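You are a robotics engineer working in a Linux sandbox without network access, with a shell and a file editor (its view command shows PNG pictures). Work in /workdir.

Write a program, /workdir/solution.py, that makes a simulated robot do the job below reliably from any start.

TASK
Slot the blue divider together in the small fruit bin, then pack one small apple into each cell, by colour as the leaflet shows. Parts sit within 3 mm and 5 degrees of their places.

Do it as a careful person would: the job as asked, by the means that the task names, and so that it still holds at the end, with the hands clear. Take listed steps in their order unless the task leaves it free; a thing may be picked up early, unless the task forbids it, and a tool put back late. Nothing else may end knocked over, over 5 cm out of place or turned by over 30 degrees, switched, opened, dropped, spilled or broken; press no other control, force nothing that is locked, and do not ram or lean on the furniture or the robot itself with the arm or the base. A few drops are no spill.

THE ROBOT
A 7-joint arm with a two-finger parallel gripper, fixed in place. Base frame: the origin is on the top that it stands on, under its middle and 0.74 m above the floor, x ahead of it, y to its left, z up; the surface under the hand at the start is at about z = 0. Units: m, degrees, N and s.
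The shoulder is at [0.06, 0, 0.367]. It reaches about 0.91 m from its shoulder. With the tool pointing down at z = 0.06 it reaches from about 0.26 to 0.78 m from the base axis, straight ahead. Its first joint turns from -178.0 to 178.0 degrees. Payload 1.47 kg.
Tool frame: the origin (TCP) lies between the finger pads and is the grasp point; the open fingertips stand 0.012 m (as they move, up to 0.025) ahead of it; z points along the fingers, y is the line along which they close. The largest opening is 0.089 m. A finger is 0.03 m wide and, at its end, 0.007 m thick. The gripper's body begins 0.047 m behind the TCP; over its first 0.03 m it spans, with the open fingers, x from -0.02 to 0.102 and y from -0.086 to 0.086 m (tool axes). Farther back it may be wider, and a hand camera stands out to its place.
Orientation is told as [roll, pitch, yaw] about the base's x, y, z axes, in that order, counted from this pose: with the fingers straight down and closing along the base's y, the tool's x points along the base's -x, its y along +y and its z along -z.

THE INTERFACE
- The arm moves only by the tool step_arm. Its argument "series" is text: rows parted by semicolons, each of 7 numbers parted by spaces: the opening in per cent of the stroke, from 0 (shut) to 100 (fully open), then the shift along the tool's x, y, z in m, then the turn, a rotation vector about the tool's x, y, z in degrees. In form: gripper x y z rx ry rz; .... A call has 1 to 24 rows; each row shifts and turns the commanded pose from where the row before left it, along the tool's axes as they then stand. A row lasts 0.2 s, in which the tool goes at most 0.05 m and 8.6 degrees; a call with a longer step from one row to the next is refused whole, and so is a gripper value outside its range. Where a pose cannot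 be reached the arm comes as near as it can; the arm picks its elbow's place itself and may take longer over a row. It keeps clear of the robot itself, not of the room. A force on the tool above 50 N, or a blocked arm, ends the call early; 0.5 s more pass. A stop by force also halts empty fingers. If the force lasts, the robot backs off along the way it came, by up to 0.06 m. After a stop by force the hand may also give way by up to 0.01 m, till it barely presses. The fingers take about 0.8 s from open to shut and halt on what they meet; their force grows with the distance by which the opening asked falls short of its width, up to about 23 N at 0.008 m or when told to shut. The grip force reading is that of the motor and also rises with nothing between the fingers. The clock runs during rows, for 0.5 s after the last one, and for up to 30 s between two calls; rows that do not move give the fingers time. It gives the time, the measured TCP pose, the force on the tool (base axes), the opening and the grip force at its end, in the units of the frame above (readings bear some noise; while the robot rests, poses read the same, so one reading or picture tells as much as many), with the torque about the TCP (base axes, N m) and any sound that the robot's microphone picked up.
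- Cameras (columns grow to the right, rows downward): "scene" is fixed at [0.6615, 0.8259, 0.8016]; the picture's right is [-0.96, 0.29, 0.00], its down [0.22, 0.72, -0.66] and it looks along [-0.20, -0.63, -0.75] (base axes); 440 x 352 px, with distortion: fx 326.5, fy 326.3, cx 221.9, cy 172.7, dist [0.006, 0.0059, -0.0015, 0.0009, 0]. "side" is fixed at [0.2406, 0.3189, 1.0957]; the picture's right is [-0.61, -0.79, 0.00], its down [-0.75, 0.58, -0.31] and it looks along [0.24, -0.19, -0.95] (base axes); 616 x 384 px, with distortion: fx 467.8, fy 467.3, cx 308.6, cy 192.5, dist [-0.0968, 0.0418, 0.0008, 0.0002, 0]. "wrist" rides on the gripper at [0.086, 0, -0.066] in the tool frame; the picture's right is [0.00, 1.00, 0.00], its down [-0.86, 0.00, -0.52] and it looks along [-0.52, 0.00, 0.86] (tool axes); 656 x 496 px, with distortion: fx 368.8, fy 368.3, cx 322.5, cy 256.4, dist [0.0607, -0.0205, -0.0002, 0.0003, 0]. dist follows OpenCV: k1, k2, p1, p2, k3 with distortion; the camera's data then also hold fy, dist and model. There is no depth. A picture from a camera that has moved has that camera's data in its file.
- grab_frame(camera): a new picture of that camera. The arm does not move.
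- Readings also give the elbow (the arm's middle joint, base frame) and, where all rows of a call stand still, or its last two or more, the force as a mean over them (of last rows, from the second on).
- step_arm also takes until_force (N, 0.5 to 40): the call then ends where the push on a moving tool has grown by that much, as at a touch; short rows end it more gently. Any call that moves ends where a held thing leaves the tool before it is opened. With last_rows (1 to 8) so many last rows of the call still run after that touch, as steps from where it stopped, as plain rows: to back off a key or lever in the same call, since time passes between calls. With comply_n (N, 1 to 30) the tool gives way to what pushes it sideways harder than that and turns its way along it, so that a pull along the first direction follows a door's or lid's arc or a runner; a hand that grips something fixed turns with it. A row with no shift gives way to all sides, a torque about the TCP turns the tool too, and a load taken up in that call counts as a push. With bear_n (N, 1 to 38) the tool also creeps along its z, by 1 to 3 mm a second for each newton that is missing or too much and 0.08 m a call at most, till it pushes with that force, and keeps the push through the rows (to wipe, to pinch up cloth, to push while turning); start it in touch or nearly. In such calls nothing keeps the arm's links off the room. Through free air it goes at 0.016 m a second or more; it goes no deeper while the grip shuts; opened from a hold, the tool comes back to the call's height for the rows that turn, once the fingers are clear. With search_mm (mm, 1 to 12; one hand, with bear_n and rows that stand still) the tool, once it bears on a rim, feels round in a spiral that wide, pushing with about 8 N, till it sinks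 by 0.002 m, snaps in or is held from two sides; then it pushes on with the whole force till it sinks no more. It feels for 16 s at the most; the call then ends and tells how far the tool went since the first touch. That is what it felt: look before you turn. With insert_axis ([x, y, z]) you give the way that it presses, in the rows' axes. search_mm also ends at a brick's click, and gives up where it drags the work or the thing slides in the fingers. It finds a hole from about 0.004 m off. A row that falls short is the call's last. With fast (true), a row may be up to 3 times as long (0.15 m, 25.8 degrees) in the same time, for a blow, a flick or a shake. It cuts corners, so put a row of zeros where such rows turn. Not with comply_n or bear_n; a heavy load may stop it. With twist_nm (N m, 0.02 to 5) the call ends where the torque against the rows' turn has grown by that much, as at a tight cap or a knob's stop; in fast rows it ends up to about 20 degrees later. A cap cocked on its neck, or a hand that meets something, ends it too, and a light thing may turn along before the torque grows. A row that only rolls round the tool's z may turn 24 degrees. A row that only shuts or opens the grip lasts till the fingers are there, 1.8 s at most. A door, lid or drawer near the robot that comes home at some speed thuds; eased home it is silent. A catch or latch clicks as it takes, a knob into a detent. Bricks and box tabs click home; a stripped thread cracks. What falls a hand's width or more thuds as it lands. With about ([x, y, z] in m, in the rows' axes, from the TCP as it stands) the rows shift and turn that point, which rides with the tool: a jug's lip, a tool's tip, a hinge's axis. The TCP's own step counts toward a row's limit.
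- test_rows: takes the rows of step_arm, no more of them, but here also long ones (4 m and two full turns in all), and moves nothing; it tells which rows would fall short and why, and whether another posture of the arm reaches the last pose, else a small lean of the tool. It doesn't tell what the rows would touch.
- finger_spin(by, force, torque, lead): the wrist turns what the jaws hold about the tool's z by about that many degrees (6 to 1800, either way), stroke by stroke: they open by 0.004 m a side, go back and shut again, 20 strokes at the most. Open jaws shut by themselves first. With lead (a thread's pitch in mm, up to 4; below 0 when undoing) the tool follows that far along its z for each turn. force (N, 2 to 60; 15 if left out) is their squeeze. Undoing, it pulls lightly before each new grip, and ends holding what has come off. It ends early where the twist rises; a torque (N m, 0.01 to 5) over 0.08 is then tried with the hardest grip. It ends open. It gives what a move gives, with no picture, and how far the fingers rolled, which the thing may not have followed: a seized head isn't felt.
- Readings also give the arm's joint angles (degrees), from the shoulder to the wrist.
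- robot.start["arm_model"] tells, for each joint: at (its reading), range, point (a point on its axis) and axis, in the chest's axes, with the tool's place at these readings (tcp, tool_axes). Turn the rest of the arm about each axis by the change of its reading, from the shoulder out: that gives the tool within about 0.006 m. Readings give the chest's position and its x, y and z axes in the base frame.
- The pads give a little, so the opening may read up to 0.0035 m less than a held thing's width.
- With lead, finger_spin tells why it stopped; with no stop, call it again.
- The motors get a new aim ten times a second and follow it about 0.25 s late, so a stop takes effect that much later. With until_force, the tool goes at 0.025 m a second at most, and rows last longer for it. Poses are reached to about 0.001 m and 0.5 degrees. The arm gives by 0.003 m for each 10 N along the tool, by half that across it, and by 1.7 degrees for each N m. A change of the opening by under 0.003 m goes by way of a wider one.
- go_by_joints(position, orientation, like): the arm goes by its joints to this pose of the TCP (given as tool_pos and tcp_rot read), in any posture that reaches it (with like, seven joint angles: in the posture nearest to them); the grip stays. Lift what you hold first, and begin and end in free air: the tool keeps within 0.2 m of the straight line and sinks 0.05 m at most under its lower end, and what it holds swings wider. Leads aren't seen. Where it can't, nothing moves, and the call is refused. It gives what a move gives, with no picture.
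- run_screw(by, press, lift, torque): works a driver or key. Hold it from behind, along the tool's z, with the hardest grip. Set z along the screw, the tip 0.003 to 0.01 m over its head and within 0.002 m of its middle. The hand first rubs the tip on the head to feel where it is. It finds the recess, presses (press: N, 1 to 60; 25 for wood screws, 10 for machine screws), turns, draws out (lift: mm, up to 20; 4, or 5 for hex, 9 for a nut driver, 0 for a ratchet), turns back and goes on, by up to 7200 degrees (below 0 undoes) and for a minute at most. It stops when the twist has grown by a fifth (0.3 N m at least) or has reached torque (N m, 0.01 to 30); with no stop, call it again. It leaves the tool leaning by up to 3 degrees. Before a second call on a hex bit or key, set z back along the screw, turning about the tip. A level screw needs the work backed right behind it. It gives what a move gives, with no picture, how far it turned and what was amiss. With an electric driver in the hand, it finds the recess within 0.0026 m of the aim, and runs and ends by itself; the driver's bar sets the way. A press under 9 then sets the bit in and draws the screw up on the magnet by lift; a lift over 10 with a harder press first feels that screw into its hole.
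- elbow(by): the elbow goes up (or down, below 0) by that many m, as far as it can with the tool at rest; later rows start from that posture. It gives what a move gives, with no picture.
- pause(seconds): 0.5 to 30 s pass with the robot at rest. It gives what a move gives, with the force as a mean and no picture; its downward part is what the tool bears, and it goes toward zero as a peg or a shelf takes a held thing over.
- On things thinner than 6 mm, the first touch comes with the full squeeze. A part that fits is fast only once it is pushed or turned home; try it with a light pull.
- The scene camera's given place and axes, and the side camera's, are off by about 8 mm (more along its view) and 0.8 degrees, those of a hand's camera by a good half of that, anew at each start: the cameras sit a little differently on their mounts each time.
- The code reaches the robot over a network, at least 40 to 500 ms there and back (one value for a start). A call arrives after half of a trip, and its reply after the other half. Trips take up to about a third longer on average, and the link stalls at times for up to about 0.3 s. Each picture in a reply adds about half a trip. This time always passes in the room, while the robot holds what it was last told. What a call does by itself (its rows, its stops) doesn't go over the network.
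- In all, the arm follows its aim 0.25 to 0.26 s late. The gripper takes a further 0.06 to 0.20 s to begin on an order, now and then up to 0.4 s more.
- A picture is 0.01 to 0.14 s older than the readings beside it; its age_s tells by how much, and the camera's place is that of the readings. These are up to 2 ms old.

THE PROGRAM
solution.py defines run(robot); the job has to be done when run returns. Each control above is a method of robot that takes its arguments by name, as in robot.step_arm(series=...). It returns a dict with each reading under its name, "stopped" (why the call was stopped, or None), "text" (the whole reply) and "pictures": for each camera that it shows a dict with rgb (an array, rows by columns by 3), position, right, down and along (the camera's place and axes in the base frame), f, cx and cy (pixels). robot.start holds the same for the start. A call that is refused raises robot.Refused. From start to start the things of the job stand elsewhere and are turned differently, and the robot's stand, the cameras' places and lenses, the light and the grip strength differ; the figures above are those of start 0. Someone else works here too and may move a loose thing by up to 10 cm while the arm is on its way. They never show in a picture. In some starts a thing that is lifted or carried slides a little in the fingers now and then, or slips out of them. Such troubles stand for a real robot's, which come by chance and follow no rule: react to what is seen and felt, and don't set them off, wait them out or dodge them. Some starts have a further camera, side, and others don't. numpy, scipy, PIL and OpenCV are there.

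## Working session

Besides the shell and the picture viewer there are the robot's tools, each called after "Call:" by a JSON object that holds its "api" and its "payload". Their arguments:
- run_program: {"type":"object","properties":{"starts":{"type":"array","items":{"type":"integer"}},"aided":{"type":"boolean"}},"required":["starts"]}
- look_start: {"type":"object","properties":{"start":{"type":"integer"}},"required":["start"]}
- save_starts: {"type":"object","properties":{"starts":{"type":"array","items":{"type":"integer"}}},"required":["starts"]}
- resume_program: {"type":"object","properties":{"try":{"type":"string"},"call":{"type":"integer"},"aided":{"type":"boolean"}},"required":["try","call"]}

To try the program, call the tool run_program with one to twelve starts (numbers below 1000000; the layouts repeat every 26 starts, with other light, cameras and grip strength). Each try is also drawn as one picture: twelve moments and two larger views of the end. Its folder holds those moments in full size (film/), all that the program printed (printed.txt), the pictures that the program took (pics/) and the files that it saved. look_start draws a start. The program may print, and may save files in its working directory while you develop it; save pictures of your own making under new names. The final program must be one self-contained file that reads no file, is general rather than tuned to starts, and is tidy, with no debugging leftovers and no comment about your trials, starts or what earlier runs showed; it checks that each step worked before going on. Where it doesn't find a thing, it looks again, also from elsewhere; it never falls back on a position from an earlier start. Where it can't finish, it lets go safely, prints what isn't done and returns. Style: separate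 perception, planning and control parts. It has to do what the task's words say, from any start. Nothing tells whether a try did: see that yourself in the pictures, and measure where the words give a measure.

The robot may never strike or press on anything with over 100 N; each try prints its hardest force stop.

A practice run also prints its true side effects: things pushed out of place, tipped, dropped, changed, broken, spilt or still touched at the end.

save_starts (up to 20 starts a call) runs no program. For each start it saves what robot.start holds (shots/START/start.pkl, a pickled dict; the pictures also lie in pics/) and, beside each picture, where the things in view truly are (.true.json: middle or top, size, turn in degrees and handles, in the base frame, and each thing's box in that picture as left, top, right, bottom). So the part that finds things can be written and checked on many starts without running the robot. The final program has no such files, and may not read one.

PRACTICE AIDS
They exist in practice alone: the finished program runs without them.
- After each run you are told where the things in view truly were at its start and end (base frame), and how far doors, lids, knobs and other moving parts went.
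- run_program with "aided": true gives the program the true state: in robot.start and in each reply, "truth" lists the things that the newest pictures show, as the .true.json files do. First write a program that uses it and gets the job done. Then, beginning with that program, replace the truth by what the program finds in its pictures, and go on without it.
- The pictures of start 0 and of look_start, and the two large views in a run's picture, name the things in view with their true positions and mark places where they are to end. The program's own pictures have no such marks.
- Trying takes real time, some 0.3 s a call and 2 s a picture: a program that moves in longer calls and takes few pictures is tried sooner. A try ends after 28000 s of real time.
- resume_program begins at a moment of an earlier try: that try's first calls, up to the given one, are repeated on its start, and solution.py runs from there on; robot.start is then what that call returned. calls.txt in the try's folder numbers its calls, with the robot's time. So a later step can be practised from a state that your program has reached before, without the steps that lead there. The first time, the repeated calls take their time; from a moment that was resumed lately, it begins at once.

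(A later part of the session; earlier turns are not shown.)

```bash
cd /workdir && cat src/40_job.py
```

```text
# ======================================================================================
# The job
# ======================================================================================

TRIES = 5
CENTRED = 0.0015              # how far from its cell's middle an apple may be left

# What the hand holds: its pose in the tool, points of its shape, the least opening that it leaves
# and how it was taken.
Load = namedtuple("Load", "in_hand points least_width grasp")


class Scout:
    """Finds the things with the cameras, and keeps track of where they are."""

    def __init__(self, robot, arm, planner):
        self.arm, self.planner = arm, planner
        self.first_pictures = {name: picture for name, picture in robot.start["pictures"].items() if name != "wrist"}
        self.mounts = {}
        self.load = None
        self.bin = self.bin_view = self.rack = None
        self.sightings = []

    # ---- looking ---------------------------------------------------------------------

    def travel(self, goal):
        opening = round(self.arm.width, 3) if self.load else self.arm.opening
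        self.arm.follow(self.planner.route(self.arm.aim, goal, opening, self.load and self.load.points))

    def look(self, camera="wrist"):
        return View(self.arm.picture(camera), self.mounts.get(camera))

    def look_at(self, target, distance, near=None, **wishes):
        if self.load:
            wishes.update(opening=self.arm.width, load=self.load.points)
        else:
            self.arm.opening = OPEN
        goal = self.planner.view_pose(target, distance, near or self.arm.aim, **wishes)
        self.travel(goal)
        posture = None if self.load else self.planner.better_posture(goal, self.arm.joints)
        note("  joints", self.arm.joints - self.planner.kinematics.solve([goal])[0][0], posture is not None)
        if posture is not None:
            self.arm.take_posture(goal, posture)
        return self.look()

    def wide_views(self, last_place):
        """Ever more views in which to search for a thing."""
        if last_place is None:
            yield from (View(picture, self.mounts.get(name)) for name, picture in self.first_pictures.items())
        else:
            yield self.look_at(last_place, 0.45)
        yield from (self.look(name) for name in self.first_pictures)
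        for radius, azimuths in ((0.42, (0, 45, 90, -45, -90)), (0.68, (-75, -45, -15, 15, 45, 75))):
            for around in azimuths:
                yield self.look_at(from_polar([around, radius, 0, 0, 0, 0]).p, 0.48)

    def locate(self, what, places, spot, measure):
        """What measure finds at one of the places, or else at one that spot sees in a wide view."""
        wide = (place for view in self.wide_views(places[0] if places else None) for place in spot(view))
        for place in itertools.chain(places, wide):
            try:
                found = measure(place)
            except OutOfReach:
                continue
            if found is not None:
                return found
        raise Unfinished("%s was not found" % what)

    # ---- the first round ---------------------------------------------------------------

    def survey(self):
        """Finds the bin, reads the leaflet and calibrates the cameras."""
        polar = to_polar(self.arm.pose.at_height(0.36))
        self.arm.move(from_polar(polar))
        ready = from_polar([polar[0], 0.36, 0.36, 90 * np.sign(polar[3]), 0, 0])
        self.arm.take_posture(ready, self.planner.kinematics.solve([ready])[0][0])
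        self.bin = self.locate("the bin", [], self.bin_places, self.rough_bin)
        self.align_fixed_cameras()
        leaflet_view, (plan, order) = self.locate("the leaflet", [], self.leaflet_places, self.study_leaflet)
        self.bin, self.mounts["wrist"] = self.locate("the bin", [self.bin.p], self.bin_places, self.calibrate)
        self.align_fixed_cameras()
        leaflet_view.set_mount(self.mounts["wrist"])
        self.planner.leaflet = spot_leaflet(leaflet_view, self.planner.leaflet.p, 0.025) or self.planner.leaflet
        self.planner.leaflet_margin = 0.002
        self.bin = turned_like(self.bin, self.planner.leaflet)
        note("bin", self.bin.p, self.bin.heading, self.mounts["wrist"], "leaflet", self.planner.leaflet.apply([0, 0.1025, 0]), "".join(c[0] for c in plan.values()), order)
        return plan, order

    def align_fixed_cameras(self):
        for name, picture in self.first_pictures.items():
            self.mounts[name] = align_on_bin(View(picture), self.bin)

    def bin_places(self, view):
        pose = spot_bin(view)
        return [] if pose is None else [pose.p]

    def rough_bin(self, place):
        return spot_bin(self.look_at(place + BIN_RIM * UP, 0.38))

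    def calibrate(self, place):
        """The bin's pose and the hand camera's mount, from views round, beside and close over it."""
        side = np.sign(to_polar(self.arm.aim)[3]) or 1.0
        views, rough = [], None
        for wrist, distance, aside in ((90, 0.36, 0), (90, 0.33, 0.12), (90, 0.33, -0.12), (90, 0.2, 0),
                                       (-90, 0.2, 0), (-90, 0.33, 0.12), (-90, 0.33, -0.12)):
            near = from_polar([azimuth(place), 0.4, 0.3, side * wrist, 0, 0])
            views.append(self.look_at(place + BIN_RIM * UP + aside * near.R[:, 1], distance, near,
                                      turn_cost=0.1, lean_cost=0.3 if distance < 0.25 else 0.03))
            rough = rough or spot_bin(views[0])
            if rough is None:
                return None
            place = rough.p
        return calibrate_on_bin(views, rough)

    def leaflet_places(self, view):
        pose = spot_leaflet(view, self.bin.p, 0.5)
        return [] if pose is None else [pose]

    def study_leaflet(self, rough):
        """A view of the leaflet from the front and what it says; the planner learns its place."""
        self.planner.leaflet, self.planner.leaflet_margin = rough, 0.04
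        view = self.look_at(rough.apply(on_sheet([0.03, 0.14])), 0.38, facing=rough.R @ np.cross(*on_sheet(np.eye(2))))
        self.planner.leaflet, self.planner.leaflet_margin = spot_leaflet(view, rough.p, 0.15), 0.015
        reading = self.planner.leaflet and read_leaflet(view, self.planner.leaflet)
        return reading and (view, reading)

    # ---- the things, as they are now -----------------------------------------------------

    def inspect_bin(self):
        def measure(place):
            view = self.look_at(place * [1, 1, 0] + BIN_RIM * UP, 0.31)
            pose = fit_bin(view, self.bin)
            if pose is None:
                rough = spot_bin(view)
                pose = rough and fit_bin(view, turned_like(rough, self.bin).at_height(self.bin.p[2]))
            return pose and (pose, view)

        before = self.bin
        self.bin, self.bin_view = self.locate("the bin", [self.bin.p], self.bin_places, measure)
        note("bin moved", before.local(self.bin.p) * 1000, round(self.bin.heading - before.heading, 2))

    def packed_apples(self):
        """The apples in the bin by their cells: from the last look at it, and closer ones where in doubt."""
        packed = self.apples_by_cell(self.bin_view)
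        for cell in CELLS:
            if cell not in packed and not cell_is_empty(self.bin_view, self.bin, cell):
                note("closer look at", cell)
                packed = {**self.apples_by_cell(self.look_at(self.bin.apply(cell_middle(cell)), 0.22)), **packed}
        return packed

    def apples_by_cell(self, view):
        apples = find_apples(view, self.bin.p[2] + BIN_FLOOR + APPLE_MIDDLE)
        return {tuple(np.clip(np.round(self.bin.local(apple.middle)[:2] / CELL_PITCH), -1, 1).astype(int).tolist()): apple
                for apple in apples if self.in_bin(apple.middle)}

    def packed_apple(self, apple):
        """A packed apple, measured from right above."""
        view = self.look_at(apple.middle, 0.2)
        return measure_apple(view, apple.colour, apple.middle) if bin_is_there(view, self.bin) else None

    def in_bin(self, points):
        return (np.abs(self.bin.local(points)[..., :2]) < BIN_OUTER).all(-1)

    def on_leaflet(self, view, point):
        return behind_leaflet(view, self.planner.leaflet, point)

    def find_strip(self, kind):
        """The nearest strip of the kind that stands in the rack."""
        def spot(view):
            def keep(points):
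                outside = ~self.in_bin(points) & (np.hypot(points[:, 0], points[:, 1]) < 1.1)
                return outside & [not self.on_leaflet(view, point) for point in points]

            place = spot_colour(view, "blue", RACK_FLOOR + STRIP_HEIGHT / 2, keep)
            return [] if place is None else [place]

        def measure(place):
            for distance, slant in ((0.36, 0), (0.42, 0), (0.36, 1)):
                view = self.look_at(place, distance, facing=unit(UP + slant * unit(place * [1, 1, 0])))
                strips = [strip for strip in find_standing_strips(view, self.bin.p[2] + RACK_FLOOR)
                          if not self.in_bin(strip.pose.p)]
                note("strips", [(s.kind, s.pose.p, round(float(s.pose.heading), 1), round(s.pose.R[2, 1] * 57.3)) for s in strips])
                wanted = [strip for strip in strips if strip.kind == kind]
                if wanted:
                    self.rack = np.mean([strip.pose.p for strip in strips], axis=0)
                    return min(wanted, key=lambda strip: np.linalg.norm(strip.pose.p[:2] - SHOULDER))
                place = (spot(view) + [place])[0]
            return None

        return self.locate("a %s strip" % kind, [] if self.rack is None else [self.rack], spot, measure)

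    def loose_apples(self, view):
        """The apples outside the bin in the view; they are remembered for later."""
        apples = [apple for apple in find_apples(view, self.bin.p[2] + TRAY_FLOOR + APPLE_MIDDLE)
                  if not self.in_bin(apple.middle) and not self.on_leaflet(view, apple.middle)]
        for apple in apples:
            self.forget_apple_at(apple.middle)
        self.sightings += apples
        return apples

    def forget_apple_at(self, place):
        self.sightings = [apple for apple in self.sightings if level_distance(apple.middle, place) > 0.04]

    def find_apple(self, colour):
        """An apple of the colour outside the bin, measured from right above, and its neighbours."""
        def nearest_first(apples):
            places = [apple.middle for apple in apples if apple.colour == colour]
            return sorted(places, key=lambda place: level_distance(place, self.bin.p))

        def measure(place):
            for _ in range(3):
                self.forget_apple_at(place)
                seen = self.loose_apples(self.look_at(place, 0.2))
                wanted = [apple for apple in seen if apple.colour == colour]
                if not wanted:
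                    return None
                apple = min(wanted, key=lambda apple: level_distance(apple.middle, place))
                if level_distance(apple.middle, place) < 0.025:
                    return apple, [other for other in self.sightings if other is not apple]
                place = apple.middle
            return None

        return self.locate("a %s apple" % colour, nearest_first(self.sightings),
                           lambda view: nearest_first(self.loose_apples(view)), measure)


class Job:
    """The steps of the job, each checked before the next."""

    def __init__(self, robot):
        self.arm = Arm(robot)
        self.planner = Planner(robot.start)
        self.scout = Scout(robot, self.arm, self.planner)
        self.centred = {}
        self.left = ["reading the leaflet", "the divider", "packing the apples"]

    def do(self):
        plan, order = self.scout.survey()
        self.left.pop(0)
        self.build_divider()
        self.left.pop(0)
        self.pack_apples(plan, order)
        self.left.pop(0)

    def attempt(self, step, *arguments):
        """Runs a step; after a setback the hand ends up empty and clear."""
        try:
            step(*arguments)
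        except Setback as setback:
            note("SETBACK", setback)
            self.let_go()

    # ---- holding things ----------------------------------------------------------------

    def approach(self, grasp):
        self.planner.tried.append(grasp.pose)
        self.arm.opening = grasp.opening
        self.scout.travel(grasp.high)
        self.arm.settle(grasp.near)

    def pick_up(self, thing, grasp, points, least_width):
        self.arm.grip(0)
        if self.arm.width < least_width:
            raise Setback("the fingers missed the %s" % thing)
        in_hand = grasp.in_hand.shifted(-grasp.pose.local(self.arm.pose.p) * [1, 0, 1])
        self.scout.load = Load(in_hand, in_hand.apply(points), least_width, grasp)
        note("gripped", thing, self.arm.width, in_hand.p * 1000, "polar", to_polar(grasp.pose))
        self.scout.look()  # DEV
        self.arm.follow(self.arm.path(*[(self.arm.aim.shifted(by), step) for by, step in zip(grasp.lift, (0.005, 0.005, 0.02))]))
        self.scout.look()  # DEV

    def holding(self):
        return self.scout.load is not None and self.arm.width > self.scout.load.least_width

    def release(self, opening):
        self.arm.grip(opening)
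        self.scout.load = None
        self.arm.follow(self.arm.path((self.arm.aim.shifted(0.04 * UP), 0.008), (self.arm.aim.shifted(0.1 * UP), 0.02)))

    def let_go(self):
        """Puts what is held back where it came from, and lifts the hand clear."""
        if not self.holding():
            self.scout.load = None
        self.arm.send(self.arm.path((self.arm.pose.at_height(max(self.arm.pose.p[2], TRAVEL_HEIGHT)), 0.01)))
        if self.holding():
            origin = self.scout.load.grasp.pose
            self.scout.travel(origin.shifted(0.09 * UP))
            self.arm.feel(4, (origin.shifted(0.02 * UP), 0.005), (origin.shifted(-0.005 * UP), 0.0015))
            self.release(self.arm.width + 0.01)
        self.scout.load = None

    def carry_to(self, placing):
        """Carries the load to over its place in the bin; gives the tool's pose for setting it there."""
        for _ in range(3):
            goal = placing()
            self.scout.travel(goal.shifted(0.11 * UP))
            if not self.holding():
                raise Setback("it slipped out of the fingers")
            if bin_is_there(self.scout.look(), self.scout.bin):
                return goal
            note("BIN NOT THERE")
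            before = self.scout.bin
            self.scout.inspect_bin()
            if level_distance(before.p, self.scout.bin.p) < 0.002:
                break
        goal = placing()
        self.scout.travel(goal.shifted(0.11 * UP))
        return goal

    # ---- the divider -------------------------------------------------------------------

    def build_divider(self):
        self.scout.inspect_bin()
        for slot in SLOTS:
            for _ in range(TRIES):
                self.attempt(self.fit_strip, slot)
                self.scout.inspect_bin()
                if slot_is_filled(self.scout.bin_view, self.scout.bin, slot):
                    break
            else:
                raise Unfinished("a %s strip would not go into its grooves" % slot.kind)
            if not self.press_home(slot):
                raise Unfinished("a %s strip would not go all the way down" % slot.kind)

    def fit_strip(self, slot):
        self.take_strip(slot)
        self.insert_strip(slot)

    def take_strip(self, slot):
        strip = None
        for _ in range(3):
            before, strip = strip, self.scout.find_strip(slot.kind)
            grasp = self.planner.strip_grasp(strip, self.scout.bin @ slot.pose)
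            self.approach(grasp)
            if strip_is_there(self.scout.look(), strip) or (before and level_distance(before.pose.p, strip.pose.p) < 0.002):
                break
            note("STRIP NOT THERE")
            self.arm.rise(0.04)
        else:
            raise Setback("the strip does not stay in its place")
        if self.arm.feel(6, (grasp.pose, 0.005)):
            raise Setback("the fingers met something beside the strip")
        self.pick_up("strip", grasp, strip_corners(slot.kind), 0.001)

    def insert_strip(self, slot):
        load = self.scout.load
        for _ in range(3):
            goal = self.carry_to(lambda: self.planner.strip_placing(load.in_hand, self.scout.bin @ slot.pose, load.points))
            try:
                goal = self.thread_strip(goal, slot)
                break
            except Setback as setback:
                note("THREADING", setback)
                self.arm.move(goal.shifted(0.11 * UP), 0.005)
                self.scout.inspect_bin()
        else:
            raise Setback("the strip did not enter its grooves")
        self.arm.feel(6, (goal.shifted(0.006 * UP), 0.004), (goal.shifted(-0.003 * UP), 0.002))
        note("inserted", self.arm.error_from(goal) * [1e3, 1e3, 1e3, 1, 1, 1])
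        self.scout.look()  # DEV
        self.release(0.018)

    def thread_strip(self, goal, slot):
        """Feels the strip's ends past the rim and into their grooves; gives the goal as corrected."""
        home, height, step = self.scout.bin @ slot.pose, 0.064, 0.004
        self.arm.settle(goal.shifted(0.072 * UP))
        self.arm.probe(self.arm.aim, 8)
        free = self.arm.wrench
        for _ in range(24):
            if self.arm.probe(goal.shifted(height * UP), 8):
                raise Setback("the strip stands on something")
            push, torque = (self.arm.wrench - free) @ home.R
            torque = torque + np.cross(home.local(goal.p), push)
            relief = strip_relief(push, torque, slot.kind, height > 0.042)
            note("  thread", round(height * 1000), push.round(1), torque.round(2), (self.arm.error_from(goal) * [1e3, 1e3, 1e3, 1, 1, 1]).round(1), relief and "RELIEF %s %.2f" % (relief.p * 1000, relief.heading))
            if relief is None:
                height -= step
                if height < 0.03:
                    return goal
            else:
                self.arm.probe(goal.shifted((height + step) * UP), 8)
                goal = home @ relief @ home.inverse() @ goal
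                self.arm.probe(goal.shifted((height + step) * UP), 8)
        raise Setback("the strip's ends find no way in")

    def press_home(self, slot):
        """Presses the strip down with the shut fingers; true if it then stands on the bin's floor."""
        self.arm.opening = 0
        for places, allowed in (([0.0], 0.0015), ([-0.085, 0.085, 0.0], 0.003)):
            for along in places:
                goal = self.planner.pressing(self.scout.bin @ slot.pose @ upright(along, 0, STRIP_HEIGHT / 2, 0))
                self.scout.travel(goal.shifted(0.04 * UP))
                self.arm.feel(8, (goal.shifted(0.006 * UP), 0.005), (goal.shifted(-0.004 * UP), 0.0015))
                height = self.arm.pose.p[2] - goal.p[2]
                note("pressed", along, round(height * 1000, 1))
                self.arm.move(goal.shifted(0.05 * UP))
            if height < allowed:
                return True
        return False

    # ---- the apples --------------------------------------------------------------------

    def pack_apples(self, plan, order):
        cells = sorted(CELLS, key=lambda cell: order.index(plan[cell]))
        visits, nudges = dict.fromkeys(CELLS, 0), dict.fromkeys(CELLS, 0)
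        while True:
            self.scout.inspect_bin()
            packed = self.scout.packed_apples()
            note("packed", " ".join("%s%s%s" % (a.colour[0], c, np.round(1000 * (self.scout.bin.local(a.middle) - cell_middle(c))[:2], 1)) for c, a in packed.items()))
            astray = self.apple_off_middle({cell: apple for cell, apple in packed.items()
                                            if apple.colour == plan[cell] and nudges[cell] < TRIES})
            if astray:
                cell, apple = astray
                nudges[cell] += 1
                self.attempt(self.pack_apple, apple.colour, apple, cell, cell)
                continue
            move = next_apple_move(plan, cells, packed)
            if move is None:
                return
            source, cell = move
            visits[cell] += 1
            if visits[cell] > TRIES:
                raise Unfinished("a %s apple could not be set into its cell" % plan[cell])
            self.attempt(self.pack_apple, plan[cell], packed.get(source), source, cell)

    def apple_off_middle(self, packed):
        """A cell whose apple a close look shows to be off its middle, and that apple; or None."""
        def miss(cell, apple):
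            return level_distance(self.scout.bin.local(apple.middle), cell_middle(cell))

        for cell, apple in packed.items():
            place = self.scout.bin.local(apple.middle)
            if cell in self.centred and level_distance(place, self.centred[cell]) < CENTRED:
                continue
            apple = self.scout.packed_apple(apple) or apple
            note("close", cell, 1000 * (self.scout.bin.local(apple.middle) - cell_middle(cell))[:2], "apple-truth", _truth_offset(apple.middle))
            if miss(cell, apple) > CENTRED:
                return cell, apple
            self.centred[cell] = place
        return None

    def pack_apple(self, colour, apple, source, cell):
        self.centred.pop(cell, None)
        if apple is None:
            self.take_loose_apple(colour, cell)
        else:
            self.take_packed_apple(apple, source, cell)
        self.set_apple_down(cell)

    def take_loose_apple(self, colour, cell):
        apple = None
        for _ in range(3):
            before, (apple, others) = apple, self.scout.find_apple(colour)
            grasp = self.planner.apple_grasp(apple, others, self.scout.bin, cell)
            note("apple", colour, apple.middle)
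            self.approach(grasp)
            if apple_is_there(self.scout.look(), apple) or (before and level_distance(before.middle, apple.middle) < 0.002):
                break
            note("APPLE NOT THERE")
            self.arm.move(grasp.high)
        else:
            raise Setback("the apple does not stay in its place")
        self.grasp_apple(grasp)
        self.scout.forget_apple_at(apple.middle)

    def take_packed_apple(self, apple, source, cell):
        grasp = self.planner.cell_grasp(apple, self.scout.bin, source, cell)
        self.approach(grasp)
        self.grasp_apple(grasp)

    def grasp_apple(self, grasp):
        if self.arm.feel(5, (grasp.pose, 0.005)) and self.arm.pose.p[2] - grasp.pose.p[2] > 0.005:
            raise Setback("the fingers met something beside the apple")
        self.pick_up("apple", grasp, grid(*[[-0.02, 0.02]] * 2, [-0.02, APPLE_RADIUS]), 0.04)

    def set_apple_down(self, cell):
        load = self.scout.load
        self.carry_to(lambda: self.planner.apple_placing(load.in_hand, self.scout.bin, cell)[0])
        goal, widest = self.planner.apple_placing(load.in_hand, self.scout.bin, cell)
        self.arm.settle(goal.shifted(0.056 * UP))
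        self.arm.feel(2.5, (goal.shifted(0.006 * UP), 0.005), (goal.shifted(-0.008 * UP), 0.001))
        note("set down", cell, self.arm.error_from(goal) * [1e3, 1e3, 1e3, 1, 1, 1], self.arm.width, "widest", widest, "wrist", wrist_turn(goal))
        if self.arm.pose.p[2] - goal.p[2] > 0.010:
            raise Setback("the apple met something above the cell's floor")
        self.arm.settle(goal.at_height(self.arm.pose.p[2] + 0.0003))
        note("settled", self.arm.error_from(goal) * [1e3, 1e3, 1e3, 1, 1, 1])
        self.release(max(min(self.arm.width + 0.008, widest - 0.002), self.arm.width + 0.003))


def run(robot):
    job = Job(robot)
    try:
        job.do()
    except (Unfinished, Setback, robot.Refused) as reason:
        print("Stopped, because %s. Not done: %s." % (reason, ", ".join(job.left)))
        job.let_go()
    else:
        print("The divider is in and the apples are packed.")
```

```bash
cd /workdir && cat src/20_plan.py src/30_move.py | head -c 29000
```

```text
# ======================================================================================
# Planning
# ======================================================================================

SHOULDER = np.array([0.06, 0.0])
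OPEN = 0.089
CAMERA_PLACE = np.array([0.086, 0.0, -0.066])
TRAVEL_HEIGHT = 0.14
MARGIN = 0.010

STRIP_GRIP_DEPTH = 0.024      # how far the fingertips reach down a strip
STRIP_OPENING = 0.034
APPLE_IN_HAND = 0.013         # how far an apple's middle is ahead of the TCP
APPLE_OPENING = 0.070
CELL_OPENING = 0.058


class Grasp(namedtuple("Grasp", "pose in_hand opening bend", defaults=[np.zeros(3)])):
    """How to take a thing: the tool's pose, the thing's pose in the tool, the opening, and the
    shift that the thing needs before it can go straight up."""

    @property
    def near(self):
        """The pose on the way in that is just clear of the thing."""
        return self.pose.shifted(-0.045 * self.pose.R[:, 2])

    @property
    def high(self):
        return self.near.at_height(self.pose.p[2] + 0.09)

    @property
    def lift(self):
        return way_up(self.bend)

    @property
    def poses(self):
        return [self.pose, self.near, self.high, *[self.pose.shifted(by) for by in self.lift[::2]]]


def fingertip(opening):
    """How far the fingertips stand ahead of the TCP."""
    return float(np.interp(opening, [0.0, 0.018, 0.036, 0.062, OPEN], [0.0247, 0.0252, 0.0245, 0.0206, 0.0124]))


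def tool_axes(yaw, lean=(0.0, 0.0, 0.0)):
    """The tool pointing down at a yaw, then leaned by a level rotation vector."""
    return turn_by(lean) @ turn("z", yaw) @ TOOL_DOWN


def azimuth(point):
    return np.degrees(np.arctan2(point[1] - SHOULDER[1], point[0] - SHOULDER[0]))


def to_polar(pose):
    """Azimuth, radius, height, wrist turn and the two parts of the lean, as the shoulder sees them."""
    around = azimuth(pose.p)
    axis = np.cross(-UP, pose.R[:, 2])
    lean = axis * np.degrees(np.arccos(np.clip(-pose.R[2, 2], -1, 1))) / max(np.linalg.norm(axis), 1e-9)
    yaw = Pose(pose.p, turn_by(-lean) @ pose.R @ TOOL_DOWN).heading
    return np.array([around, np.linalg.norm(pose.p[:2] - SHOULDER), pose.p[2], wrap(180 + around - yaw),
                     *(lean @ turn("z", around))[:2]])


def wrist_turn(pose):
    """About how far the last joint is turned from its middle."""
    return wrap(180 + azimuth(pose.p) - np.degrees(np.arctan2(pose.R[1, 1], pose.R[0, 1])) + 90)


def from_polar(polar):
    around, radius, z, wrist, lean_x, lean_y = polar
    axes = turn("z", around)
    return Pose(np.append(SHOULDER, z) + radius * axes[:, 0], tool_axes(180 + around - wrist, axes @ [lean_x, lean_y, 0]))


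def way_up(bend):
    """Shifts that lead a thing out of its place, the last one clear of everything."""
    return np.array([bend, [*bend[:2], 0.045], [*bend[:2], 0.095 + bend[2] / 2]])


def polyline(corners):
    """Points along straight lines from the origin through the corners."""
    return np.vstack([np.linspace(a, b, 5) for a, b in zip([np.zeros(3), *corners], corners)])


def finger_boxes(opening):
    tip, half = fingertip(opening), opening / 2
    parts = [(0.015, 0.0066, tip - 0.042, tip),                   # plate
             (0.0075, 0.0137, tip - 0.042, tip - 0.0085),         # rib on its back
             (0.018, 0.020, -0.047, tip - 0.042)]                 # knuckle
    return ([((-x, half, z0), (x, half + thick, z1)) for x, thick, z0, z1 in parts]
            + [((-x, -half - thick, z0), (x, -half, z1)) for x, thick, z0, z1 in parts])


def body_boxes(opening):
    span = float(np.interp(opening, [0.0, 0.034, OPEN], [0.045, 0.053, 0.087]))
    return [((-0.020, -span, -0.085), (0.020, span, -0.047)),     # linkage
            ((-0.040, -0.065, -0.160), (0.040, 0.065, -0.075)),   # housing
            ((0.068, -0.020, -0.105), (0.104, 0.020, -0.055)),    # camera
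            ((0.040, -0.020, -0.160), (0.122, 0.020, -0.082)),    # its back and bracket
            ((-0.075, -0.030, -0.170), (-0.040, 0.030, -0.090)),  # box on the other side
            ((-0.050, -0.050, -0.300), (0.050, 0.050, -0.160))]   # wrist


def box_points(boxes):
    return np.vstack([grid(*[np.linspace(a, b, 2 + int((b - a) / 0.04)) for a, b in zip(*box)]) for box in boxes])


def box_distance(points, box):
    low, high = np.array(box)
    over = np.maximum(low - points, points - high)
    return np.linalg.norm(np.maximum(over, 0), axis=-1) + np.minimum(over.max(-1), 0)


@functools.lru_cache
def finger_edges(opening):
    return np.vstack([grid(*np.array([low, high]).T[:2], np.linspace(low[2], high[2], 12))
                      for low, high in finger_boxes(opening)])


def finger_room(pose, opening, cell):
    """How far the fingers keep from the walls of a cell, with the tool's pose in the bin's frame."""
    points, gaps = pose.apply(finger_edges(opening)), []
    for axis, side in itertools.product((0, 1), SIDES):
        if cell[axis] == side:
            wall, top = BIN_INNER[axis], BIN_RIM
        else:
            wall, top = (2 * side * cell[axis] + 1) * GROOVES[axis] - STRIP_THICKNESS / 2, BIN_FLOOR + STRIP_HEIGHT
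        gaps.append(np.maximum(wall - side * points[:, axis], points[:, 2] - top).min())
    return min(gaps)


def apple_hold(lean, offset=0.0):
    """The pose in the tool of an upright apple that is held with the tool leaning."""
    return Pose(np.array([offset, 0, APPLE_IN_HAND + 0.0001 * abs(lean)]), (turn("y", lean) @ TOOL_DOWN).T)


class Kinematics:
    """The arm's joints for tool poses, with the elbow kept upright."""

    LOW = np.array([-170, -110, -45, 30, -150, -85, -162])
    HIGH = np.array([170, 112, 45, 177, 150, 170, 162])
    EASE = np.array([1, 1, 0.3, 1, 1, 1, 1])

    def __init__(self, start):
        model, chest = start["arm_model"], np.array(start["chest position"], float)
        self.at = np.array(model["at"], float)
        self.points = np.array(model["point"], float) + chest
        self.axes = unit(np.array(model["axis"], float))
        self.tool = Pose(np.array(model["tcp"], float) + chest, np.array(model["tool_axes"], float).T)

    def forward(self, joints):
        """For rows of joint angles: the tool's place and axes, and each joint's point and axis."""
        R, t = np.tile(np.eye(3), (len(joints), 1, 1)), np.zeros((len(joints), 3))
        points, axes = [], []
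        for i in range(7):
            points.append(R @ self.points[i] + t)
            axes.append(R @ self.axes[i])
            R = R @ Rotation.from_rotvec(np.radians(joints[:, i:i + 1] - self.at[i]) * self.axes[i]).as_matrix()
            t = points[-1] - R @ self.points[i]
        return R @ self.tool.p + t, R @ self.tool.R, np.stack(points, 1), np.stack(axes, 1)

    def solve(self, poses):
        """Joint angles for each pose, whether they reach it within range, and the joints' points."""
        p, R = np.array([pose.p for pose in poses]), np.array([pose.R for pose in poses])
        polar = np.array([to_polar(pose) for pose in poses])
        far = np.clip((polar[:, 1] - 0.3) / 0.45, 0, 1)
        zero = np.zeros(len(poses))
        joints = np.column_stack([polar[:, 0], 70 * far - 10, zero, 155 - 85 * far, zero, 45 + zero, polar[:, 3]])
        for _ in range(25):
            place, axes, points, lines = self.forward(joints)
            error = np.hstack([p - place, 0.2 * Rotation.from_matrix(R @ axes.transpose(0, 2, 1)).as_rotvec()])
            J = np.concatenate([np.cross(lines, place[:, None] - points), 0.2 * lines], -1) * self.EASE[:, None]
            step = np.linalg.solve(J @ J.transpose(0, 2, 1) + 2e-5 * np.eye(7), J @ error[..., None])[..., 0]
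            step = np.degrees(step) * self.EASE
            joints += step * np.minimum(1, 20 / (np.abs(step).max(1, keepdims=True) + 1e-9))
        reached = (np.linalg.norm(error, axis=1) < 0.0005) & ((joints > self.LOW) & (joints < self.HIGH)).all(1)
        return joints, reached & (np.abs(polar[:, 3]) < 165), points


class Planner:
    """Chooses poses and routes that the arm reaches and that keep it off the room."""

    PLATE = ((-0.140, -0.126, 0.068), (0.140, 0.217, 0.102))      # the arm stands on it
    POLE = ((-0.130, 0.120, 0.0), (-0.035, 0.215, 1.2))
    COLUMN = ((-0.010, -0.075, 0.0), (0.130, 0.075, 0.44))

    def __init__(self, start):
        self.kinematics = Kinematics(start)
        self.leaflet = None
        self.leaflet_margin = 0.0
        self.tried = []

    def room_distance(self, points):
        distance = np.minimum.reduce([box_distance(points, box) for box in (self.PLATE, self.POLE, self.COLUMN)])
        return np.minimum(distance, self.leaflet_distance(points))

    def leaflet_distance(self, points):
        lean = np.radians(LEAFLET_LEAN)
        top = LEAFLET_SHEET * np.cos(lean)
        if self.leaflet is None:
            return np.maximum(points[..., 2] - top, 0.45 - np.hypot(points[..., 0], points[..., 1]))
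        x, y, z = np.moveaxis(self.leaflet.local(points), -1, 0)
        sides = [np.abs(x) - LEAFLET_WIDTH / 2, z - top, y - LEAFLET_DEPTH, z * np.sin(lean) - y * np.cos(lean)]
        return np.maximum.reduce(sides) - self.leaflet_margin

    def room_corners(self):
        corners = grid(*np.array(self.PLATE).T)
        if self.leaflet is None:
            return corners
        sheet = grid(LEAFLET_WIDTH * np.array([-0.5, 0.5]), np.linspace(0, LEAFLET_SHEET, 12))
        return np.vstack([corners, self.leaflet.apply(on_sheet(sheet))])

    def clearance(self, poses, opening, load=None, travelling=False, floor=LOW_THINGS):
        """For each pose, how far the hand, its load and the forearm keep from things; -1 if out of reach."""
        _, reached, joints = self.kinematics.solve(poses)
        fingers, body = box_points(finger_boxes(opening)), box_points(body_boxes(opening))
        corners = self.room_corners()
        corners = np.array([pose.local(corners) for pose in poses])
        if load is not None:
            fingers = np.vstack([fingers, load])
        fingers, body = (np.array([pose.apply(part) for pose in poses]) for part in (fingers, body))
        forearm = joints[:, 4:5] + np.linspace(0, 1, 6)[:, None] * (joints[:, 3:4] - joints[:, 4:5])
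        gaps = [self.room_distance(fingers), self.room_distance(body), self.leaflet_distance(forearm) - 0.06,
                forearm[..., 2] - 0.06 - LOW_THINGS, body[..., 2] - floor + MARGIN]
        gaps += [box_distance(corners, box) for box in finger_boxes(opening) + body_boxes(opening)]
        if travelling:
            gaps.append(fingers[..., 2] - LOW_THINGS)
        return np.where(reached, np.min([gap.min(1) for gap in gaps], axis=0), -1.0)

    def route(self, start, goal, opening, load=None):
        """Poses that lead from start to goal: round the shoulder, higher or closer in where needed."""
        ends = to_polar(start), to_polar(goal)
        needed = min(2 * MARGIN, self.clearance([start, goal], opening, load, True).clip(0.004).min() - 0.002)
        best = None
        for height, widest in sorted(itertools.product((0, 0.19, 0.25, 0.35), (1, 0.6, 0.5, 0.42, 0.35)),
                                     key=lambda way: way[0] + 1 - way[1]):
            keys = [ends[0]]
            for end in ends:
                key = end.copy()
                key[1], key[2] = np.clip(end[1], 0.3 if height else 0, widest), max(end[2], height)
                key[4:] *= end[1] <= widest
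                keys.append(key)
            path = self.polar_path(keys + [ends[1]])
            gap = self.clearance(path[min(1, len(path) - 1):], opening, load, True).min()
            if gap >= needed:
                return path
            if best is None or gap > best[0]:
                best = gap, path
        if best[0] < 0:
            raise OutOfReach("no clear way for the arm was found")
        return best[1]

    @staticmethod
    def polar_path(keys):
        path = []
        for a, b in zip(keys, keys[1:]):
            d = np.abs(b - a)
            length = np.linalg.norm([np.radians(d[0]) * max(a[1], b[1]), d[1], d[2]])
            angle = np.hypot((b[0] - a[0]) - (b[3] - a[3]), np.hypot(d[4], d[5]) + np.radians(d[0]) * 40)
            count = int(np.ceil(max(length / 0.042, angle / 7.5) - 1e-6))
            path += [from_polar(a + (b - a) * k / count) for k in range(1, count + 1)]
        return path or [from_polar(keys[-1])]

    def better_posture(self, pose, joints):
        """Joint angles with the elbow upright, if it has strayed and can safely swing back; else None."""
        upright_joints = self.kinematics.solve([pose])[0][0]
        if np.abs(upright_joints - joints).max() < 20:
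            return None
        places, axes, _, _ = self.kinematics.forward(np.linspace(joints, upright_joints, 9))
        gaps = self.clearance([Pose(*pair) for pair in zip(places, axes)], OPEN, travelling=True)
        return upright_joints if gaps.min() > MARGIN else None

    def cheapest(self, purpose, options, opening, load=None, travelling=False, margin=MARGIN, floor=LOW_THINGS):
        """Of (cost, poses, result) options, the result of the cheapest whose poses are all clear."""
        options = sorted(options, key=lambda option: option[0])
        for first in range(0, len(options), 60):
            batch = options[first:first + 60]
            gaps = self.clearance([pose for _, poses, _ in batch for pose in poses], opening, load, travelling, floor)
            parts = np.split(gaps, np.cumsum([len(poses) for _, poses, _ in batch])[:-1])
            for part, (_, _, result) in zip(parts, batch):
                if part.min() >= margin:
                    return result
        raise OutOfReach("no way to %s was found" % purpose)

    @staticmethod
    def can(plan, *arguments):
        try:
            plan(*arguments)
        except OutOfReach:
            return False
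        return True

    def view_pose(self, target, distance, near, facing=UP, lean_cost=0.03, turn_cost=0.012, opening=OPEN, load=None):
        """A pose, like near if it can be, whose camera sees the target squarely, clear of the fingers."""
        sight = np.array([-np.sin(np.radians(22)), 0.0, np.cos(np.radians(22))])
        leans = [np.zeros(3)] + [size * turn("z", way)[:, 0] for size in (11, 22, 33) for way in range(0, 360, 30)]
        wrists = np.append(np.arange(-150, 151, 30), to_polar(near)[3])
        options = []
        for wrist, lean in itertools.product(wrists, leans):
            yaw = 180 + azimuth(target) - wrist
            R = tool_axes(yaw, turn("z", yaw) @ lean)
            pose = Pose(target - R @ (CAMERA_PLACE + distance * sight), R)
            slant = np.degrees(np.arccos(np.clip(-facing @ R @ sight, -1, 1)))
            line = target + np.linspace(0.03, 0.15, 9)[:, None] * (R @ -sight)
            hidden = max(0.0, APPLE_RADIUS - box_distance(line, self.PLATE).min()) / 0.005
            cost = (slant / 12) ** 2 + hidden + lean_cost * np.linalg.norm(lean) + turn_cost * abs(wrist - wrists[-1])
            options.append((cost, [pose], pose))
        return self.cheapest("look at it", options, opening, load, True, 2 * MARGIN)

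    def past_plate(self, points, margin, bends):
        """The first of the bends with which a thing's way up keeps its points off the plate; or None."""
        return next((bend for bend in bends
                     if box_distance(points + polyline(way_up(bend))[:, None], self.PLATE).min() > margin), None)

    def retry_cost(self, pose):
        """What speaks against a grasp that is like some that were tried before."""
        return 3 * sum(level_distance(pose.p, other.p) < 0.02 and np.trace(pose.R.T @ other.R) > 2.92 for other in self.tried)

    def strip_grasp(self, strip, target):
        """How to take a strip so that it can be put at the target.

        To reach far, the tool leans along the strip or grips a long one off its middle. It leans
        across the strip only where that is not enough.
        """
        edge = strip.pose.apply(grid(STRIP_LENGTH[strip.kind] * np.linspace(-0.5, 0.5, 30), [0], [STRIP_HEIGHT / 2]))
        slides = [by * side * strip.pose.R[:, 0] + min(by, 0.005) * UP for by in np.arange(0, 0.13, 0.005) for side in SIDES]
        bend = self.past_plate(edge, 0.006, slides)
        if bend is None:
            raise OutOfReach("the strip is under the plate")
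        options = []
        offsets = (0, -0.03, 0.03, -0.06, 0.06) if strip.kind == "long" else (0,)
        for offset, along in itertools.product(offsets, range(-36, 37, 6)):
            reach = STRIP_GRIP_DEPTH / 2
            hand = Pose(np.array([offset, 0, reach]), turn("y", along) @ TOOL_DOWN) @ upright(0, 0, reach - fingertip(0), 0)
            in_hand = hand.inverse() @ upright(0, 0, STRIP_GRIP_DEPTH - STRIP_HEIGHT / 2, 0)
            if not self.can(self.strip_placing, in_hand, target, in_hand.apply(strip_corners(strip.kind))):
                continue
            hinge = strip.pose.apply([0, 0, STRIP_HEIGHT / 2]) - STRIP_GRIP_DEPTH * UP
            for half_turn, across in itertools.product((0, 180), range(-40, 41, 2)):
                pose = Pose(hinge, turn("z", strip.pose.heading + half_turn) @ turn("x", across)) @ hand
                if across * (pose.R[:2, 1] @ (hinge[:2] - SHOULDER)) < 0:
                    continue
                grasp = Grasp(pose, in_hand, STRIP_OPENING, bend)
                cost = 4 * abs(across) + abs(along) + 500 * abs(offset) + 0.02 * abs(wrist_turn(pose))
                options.append((cost + self.retry_cost(pose), grasp.poses, grasp))
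        return self.cheapest("take the strip", options, STRIP_OPENING, floor=RACK_FLOOR + STRIP_HEIGHT)

    def strip_placing(self, in_hand, target, load):
        """The tool's pose that puts the held strip at the target, either way round."""
        poses = [target @ upright(0, 0, 0, half_turn) @ in_hand.inverse() for half_turn in (0, 180)]
        options = [(abs(wrist_turn(pose)), [pose, pose.shifted(0.11 * UP)], pose) for pose in poses]
        return self.cheapest("put the strip in", options, STRIP_OPENING, load)

    def pressing(self, edge):
        """The tool's pose with the shut fingertips across a strip's top edge."""
        options = []
        for quarter_turn, lean in itertools.product((90, -90), range(-30, 31, 10)):
            R = edge.R @ turn("y", lean) @ turn("z", quarter_turn) @ TOOL_DOWN
            pose = Pose(edge.p - fingertip(0) * R[:, 2] + 0.007 * abs(np.sin(np.radians(lean))) * UP, R)
            options.append((abs(lean) + 0.02 * abs(wrist_turn(pose)), [pose, pose.shifted(0.05 * UP)], pose))
        return self.cheapest("press the strip", options, 0.0)

    def apple_grasp(self, apple, others, bin_pose, cell):
        """How to take an apple so that it can be set into the cell.

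        The fingers close across the apple's narrow side and between its neighbours if they can.
        """
        neighbours = np.array([other.middle for other in others] + [[9, 9, 9]])
        holds = [(lean, 0) for lean in range(-35, 36, 5)] + [(lean, -0.008) for lean in (-10, -15, -20)]
        options = []
        for lean, offset in holds:
            in_hand = apple_hold(lean, offset)
            if not self.can(self.apple_placing, in_hand, bin_pose, cell):
                continue
            for yaw in range(0, 360, 10):
                pose = upright(*apple.middle, yaw) @ in_hand.inverse()
                back = unit(1e-6 - pose.R[:, 2] * [1, 1, 0])
                bend = self.past_plate(apple.middle, APPLE_RADIUS + 0.003, np.arange(0, 0.041, 0.004)[:, None] * (back + UP))
                if bend is None:
                    continue
                grasp = Grasp(pose, in_hand, APPLE_OPENING, bend)
                ways = (([grasp.near.p - pose.p], APPLE_OPENING), (grasp.lift[:2], 2 * APPLE_RADIUS))
                gap = min(box_distance(pose.local(neighbours - polyline(way)[:, None]), box).min()
                          for way, opening in ways for box in finger_boxes(opening)) - APPLE_RADIUS
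                cost = (0.25 * abs(lean) + 400 * abs(offset) + 100 * bend[2] + 1000 * max(0, 0.008 - gap)
                        + 300 * np.ptp(apple.outline @ pose.R[:2, 1]) + 0.012 * abs(wrist_turn(pose)))
                options.append((cost + self.retry_cost(pose), grasp.poses, grasp))
        return self.cheapest("take the apple", options, APPLE_OPENING)

    def cell_grasp(self, apple, bin_pose, source, cell):
        """How to take an apple that lies in the source cell, so that it can be set into the cell.

        The fingers come down between it and the walls, and draw it to their middle as they close.
        """
        place, options = bin_pose.local(apple.middle), []
        for lean in range(-15, 16, 5):
            if not self.can(self.apple_placing, apple_hold(lean), bin_pose, cell):
                continue
            for yaw, share in itertools.product(range(0, 360, 10), (0, 0.4, 0.7, 1)):
                local = upright(*(place + share * (cell_middle(source) - place)), yaw) @ apple_hold(lean).inverse()
                offset, aside, _ = local.local(place)
                spare = finger_room(local, CELL_OPENING, source)
                needed = np.abs(apple.outline @ (bin_pose @ local).R[:2, 1]).max() + abs(aside) - CELL_OPENING / 2
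                wider = np.clip((spare + needed) / 2, None, spare - 0.001)
                if wider > -0.002 and abs(offset) < 0.009:
                    pose = bin_pose @ local
                    grasp = Grasp(pose, apple_hold(lean, offset), CELL_OPENING + 2 * wider)
                    cost = 1000 * (needed - spare) + 200 * abs(offset) + 0.2 * abs(lean) + 0.005 * abs(wrist_turn(pose))
                    options.append((cost + self.retry_cost(pose), grasp.poses, grasp))
        return self.cheapest("take the apple again", options, APPLE_OPENING)

    def apple_placing(self, in_hand, bin_pose, cell):
        """The tool's pose that sets the held apple into the cell, and how wide the fingers may open there."""
        options = []
        for yaw in range(0, 360, 5):
            local = upright(*cell_middle(cell), yaw) @ in_hand.inverse()
            spare = finger_room(local, CELL_OPENING, cell)
            if spare > -0.001:
                pose = bin_pose @ local
                options.append((0.01 * abs(wrist_turn(pose)) - 1000 * spare, [pose, pose.shifted(0.11 * UP)],
                                (pose, CELL_OPENING + 2 * spare)))
        return self.cheapest("put the apple in", options, CELL_OPENING)


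def strip_relief(push, torque, kind, over_ribs):
    """A small move, in a strip's own axes, that frees it of what it meets on its way down; or None.

    The push and the torque act on its middle. An end may meet the bin's rim, or lower down the
    ribs of its groove, whose bevels then push it the right way.
    """
    resting_end = -np.sign(torque[1]) * (abs(torque[1]) > 0.15)
    if abs(push[0]) > 2.6:
        return upright(0.001 * np.sign(push[0]), 0, 0, 0)
    if not resting_end:
        return None
    if over_ribs:
        return upright(-0.0015 * resting_end, 0, 0, 0)
    if abs(torque[2]) < 0.05:
        raise Setback("an end of the strip stands beside its groove")
    aside = 0.001 * np.sign(torque[2])
    return upright(0, resting_end * aside / 2, 0, np.degrees(aside / STRIP_LENGTH[kind]))


def next_apple_move(plan, cells, packed):
    """The cell that an apple is to come from (None: from outside) and its cell; None if all is done."""
    free = [cell for cell in cells if cell not in packed]
    for cell, apple in packed.items():
        if apple.colour != plan[cell]:
            homes = [home for home in free if plan[home] == apple.colour]
            if homes:
                return cell, homes[0]
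    if free:
        return None, free[0]
    if any(apple.colour != plan[cell] for cell, apple in packed.items()):
        raise Unfinished("apples of the wrong colour fill each other's cells")
    return None


# ======================================================================================
# Control
# ======================================================================================

class Arm:
    """Moves the tool through poses.

    Rows count from the pose that was last commanded, and the arm follows that pose only to within
    a dead band. So the commanded pose is tracked, and drawn gently towards the measured one.
    """

    DEAD_BAND = np.array([0.0006] * 3 + [0.3] * 3)

    def __init__(self, robot):
        self.robot = robot
        self.opening = OPEN
        self.take(robot.start)

    def take(self, reply, aim=None):
        axes = Rotation.from_euler("xyz", reply["tcp_rot"], degrees=True).as_matrix()
        self.pose = Pose(np.array(reply["tool_pos"], float), axes @ TOOL_DOWN)
        self.joints = np.array(reply["joint angles"], float)
        self.wrench = np.array([reply["ft_force"], reply["torque"]], float)
        self.width = reply["gripper_width"]
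        self.stopped = reply.get("stopped")
        if aim is None or self.stopped:
            self.aim = self.pose
        else:
            error = self.error_from(aim)
            change = error - 0.7 * np.clip(error, -self.DEAD_BAND, self.DEAD_BAND)
            self.aim = aim @ Pose(change[:3], turn_by(change[3:]))

    def error_from(self, goal):
        return np.append(goal.local(self.pose.p), turn_between(goal.R, self.pose.R))

    def send(self, poses, **stops):
        """Runs through the poses; false if the robot stopped early."""
        for first in range(0, len(poses), 24):
            rows, last = [], self.aim
            for pose in poses[first:first + 24]:
                row = [100 * min(self.opening / OPEN, 1), *last.local(pose.p), *turn_between(last.R, pose.R)]
                rows.append(" ".join("%.5f" % number for number in row))
                last = pose
            self.take(self.robot.step_arm(series=";".join(rows), **stops), last)
            if self.stopped:
                return False
        return True

    def path(self, *legs):
        """The poses of straight moves, each given as (goal, length of a row)."""
        poses = [self.aim]
        for goal, step in legs:
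            start = poses[-1]
            rotation = turn_between(start.R, goal.R)
            count = int(np.ceil(max(np.linalg.norm(goal.p - start.p) / step, np.linalg.norm(rotation) / 7.5, 1)))
            poses += [Pose(start.p + (goal.p - start.p) * k / count, start.R @ turn_by(rotation * k / count))
                      for k in range(1, count + 1)]
        return poses[1:]

    def follow(self, poses):
        if not self.send(poses + poses[-1:]):
            raise Setback("the arm stopped: %s" % self.stopped)

    def move(self, goal, step=0.04):
        self.follow(self.path((goal, step)))

    def rise(self, by, step=0.02):
        self.move(self.aim.shifted(by * UP), step)

    def settle(self, goal):
        """Moves to the goal and corrects what is left over beyond the dead band."""
        for _ in range(3):
            self.move(goal, 0.025)
            if (np.abs(self.error_from(goal)) < 1.2 * self.DEAD_BAND).all():
                return
        if (np.abs(self.error_from(goal)) > 5 * self.DEAD_BAND).any():
            raise Setback("the arm fell short of its goal")

    def probe(self, goal, force):
        """Moves gently to the goal and rests there, so that the wrench is a mean; true if it was stopped."""
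        poses = self.path((goal, 0.002))
        return not self.send(poses + poses[-1:] * 4, until_force=force)

    def feel(self, force, *legs):
        """Makes the straight moves till something pushes back with the force; true if it did.

        A touch counts once it is felt twice at the same place.
        """
        poses, touch = self.path(*legs), None
        while not self.send(poses, until_force=force):
            if touch is not None and np.linalg.norm(self.pose.p - touch) < 0.002:
                return True
            touch = self.pose.p
            passed = np.argmin([np.linalg.norm(pose.p - touch) for pose in poses])
            poses = poses[min(passed + 1, len(poses) - 1):]
        return False

    def grip(self, opening):
        self.opening = opening
        self.send([self.aim] * 2)

    def take_posture(self, goal, joints):
        """Goes to the goal by the joints, into the posture nearest to those given."""
        angles = Rotation.from_matrix(goal.R @ TOOL_DOWN).as_euler("xyz", degrees=True)
        try:
            self.take(self.robot.go_by_joints(position=goal.p.tolist(), orientation=angles.tolist(), like=joints.tolist()))
        except self.robot.Refused:
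            self.move(goal)

    def picture(self, camera):
        return self.robot.grab_frame(camera=camera)["pictures"][camera]
```

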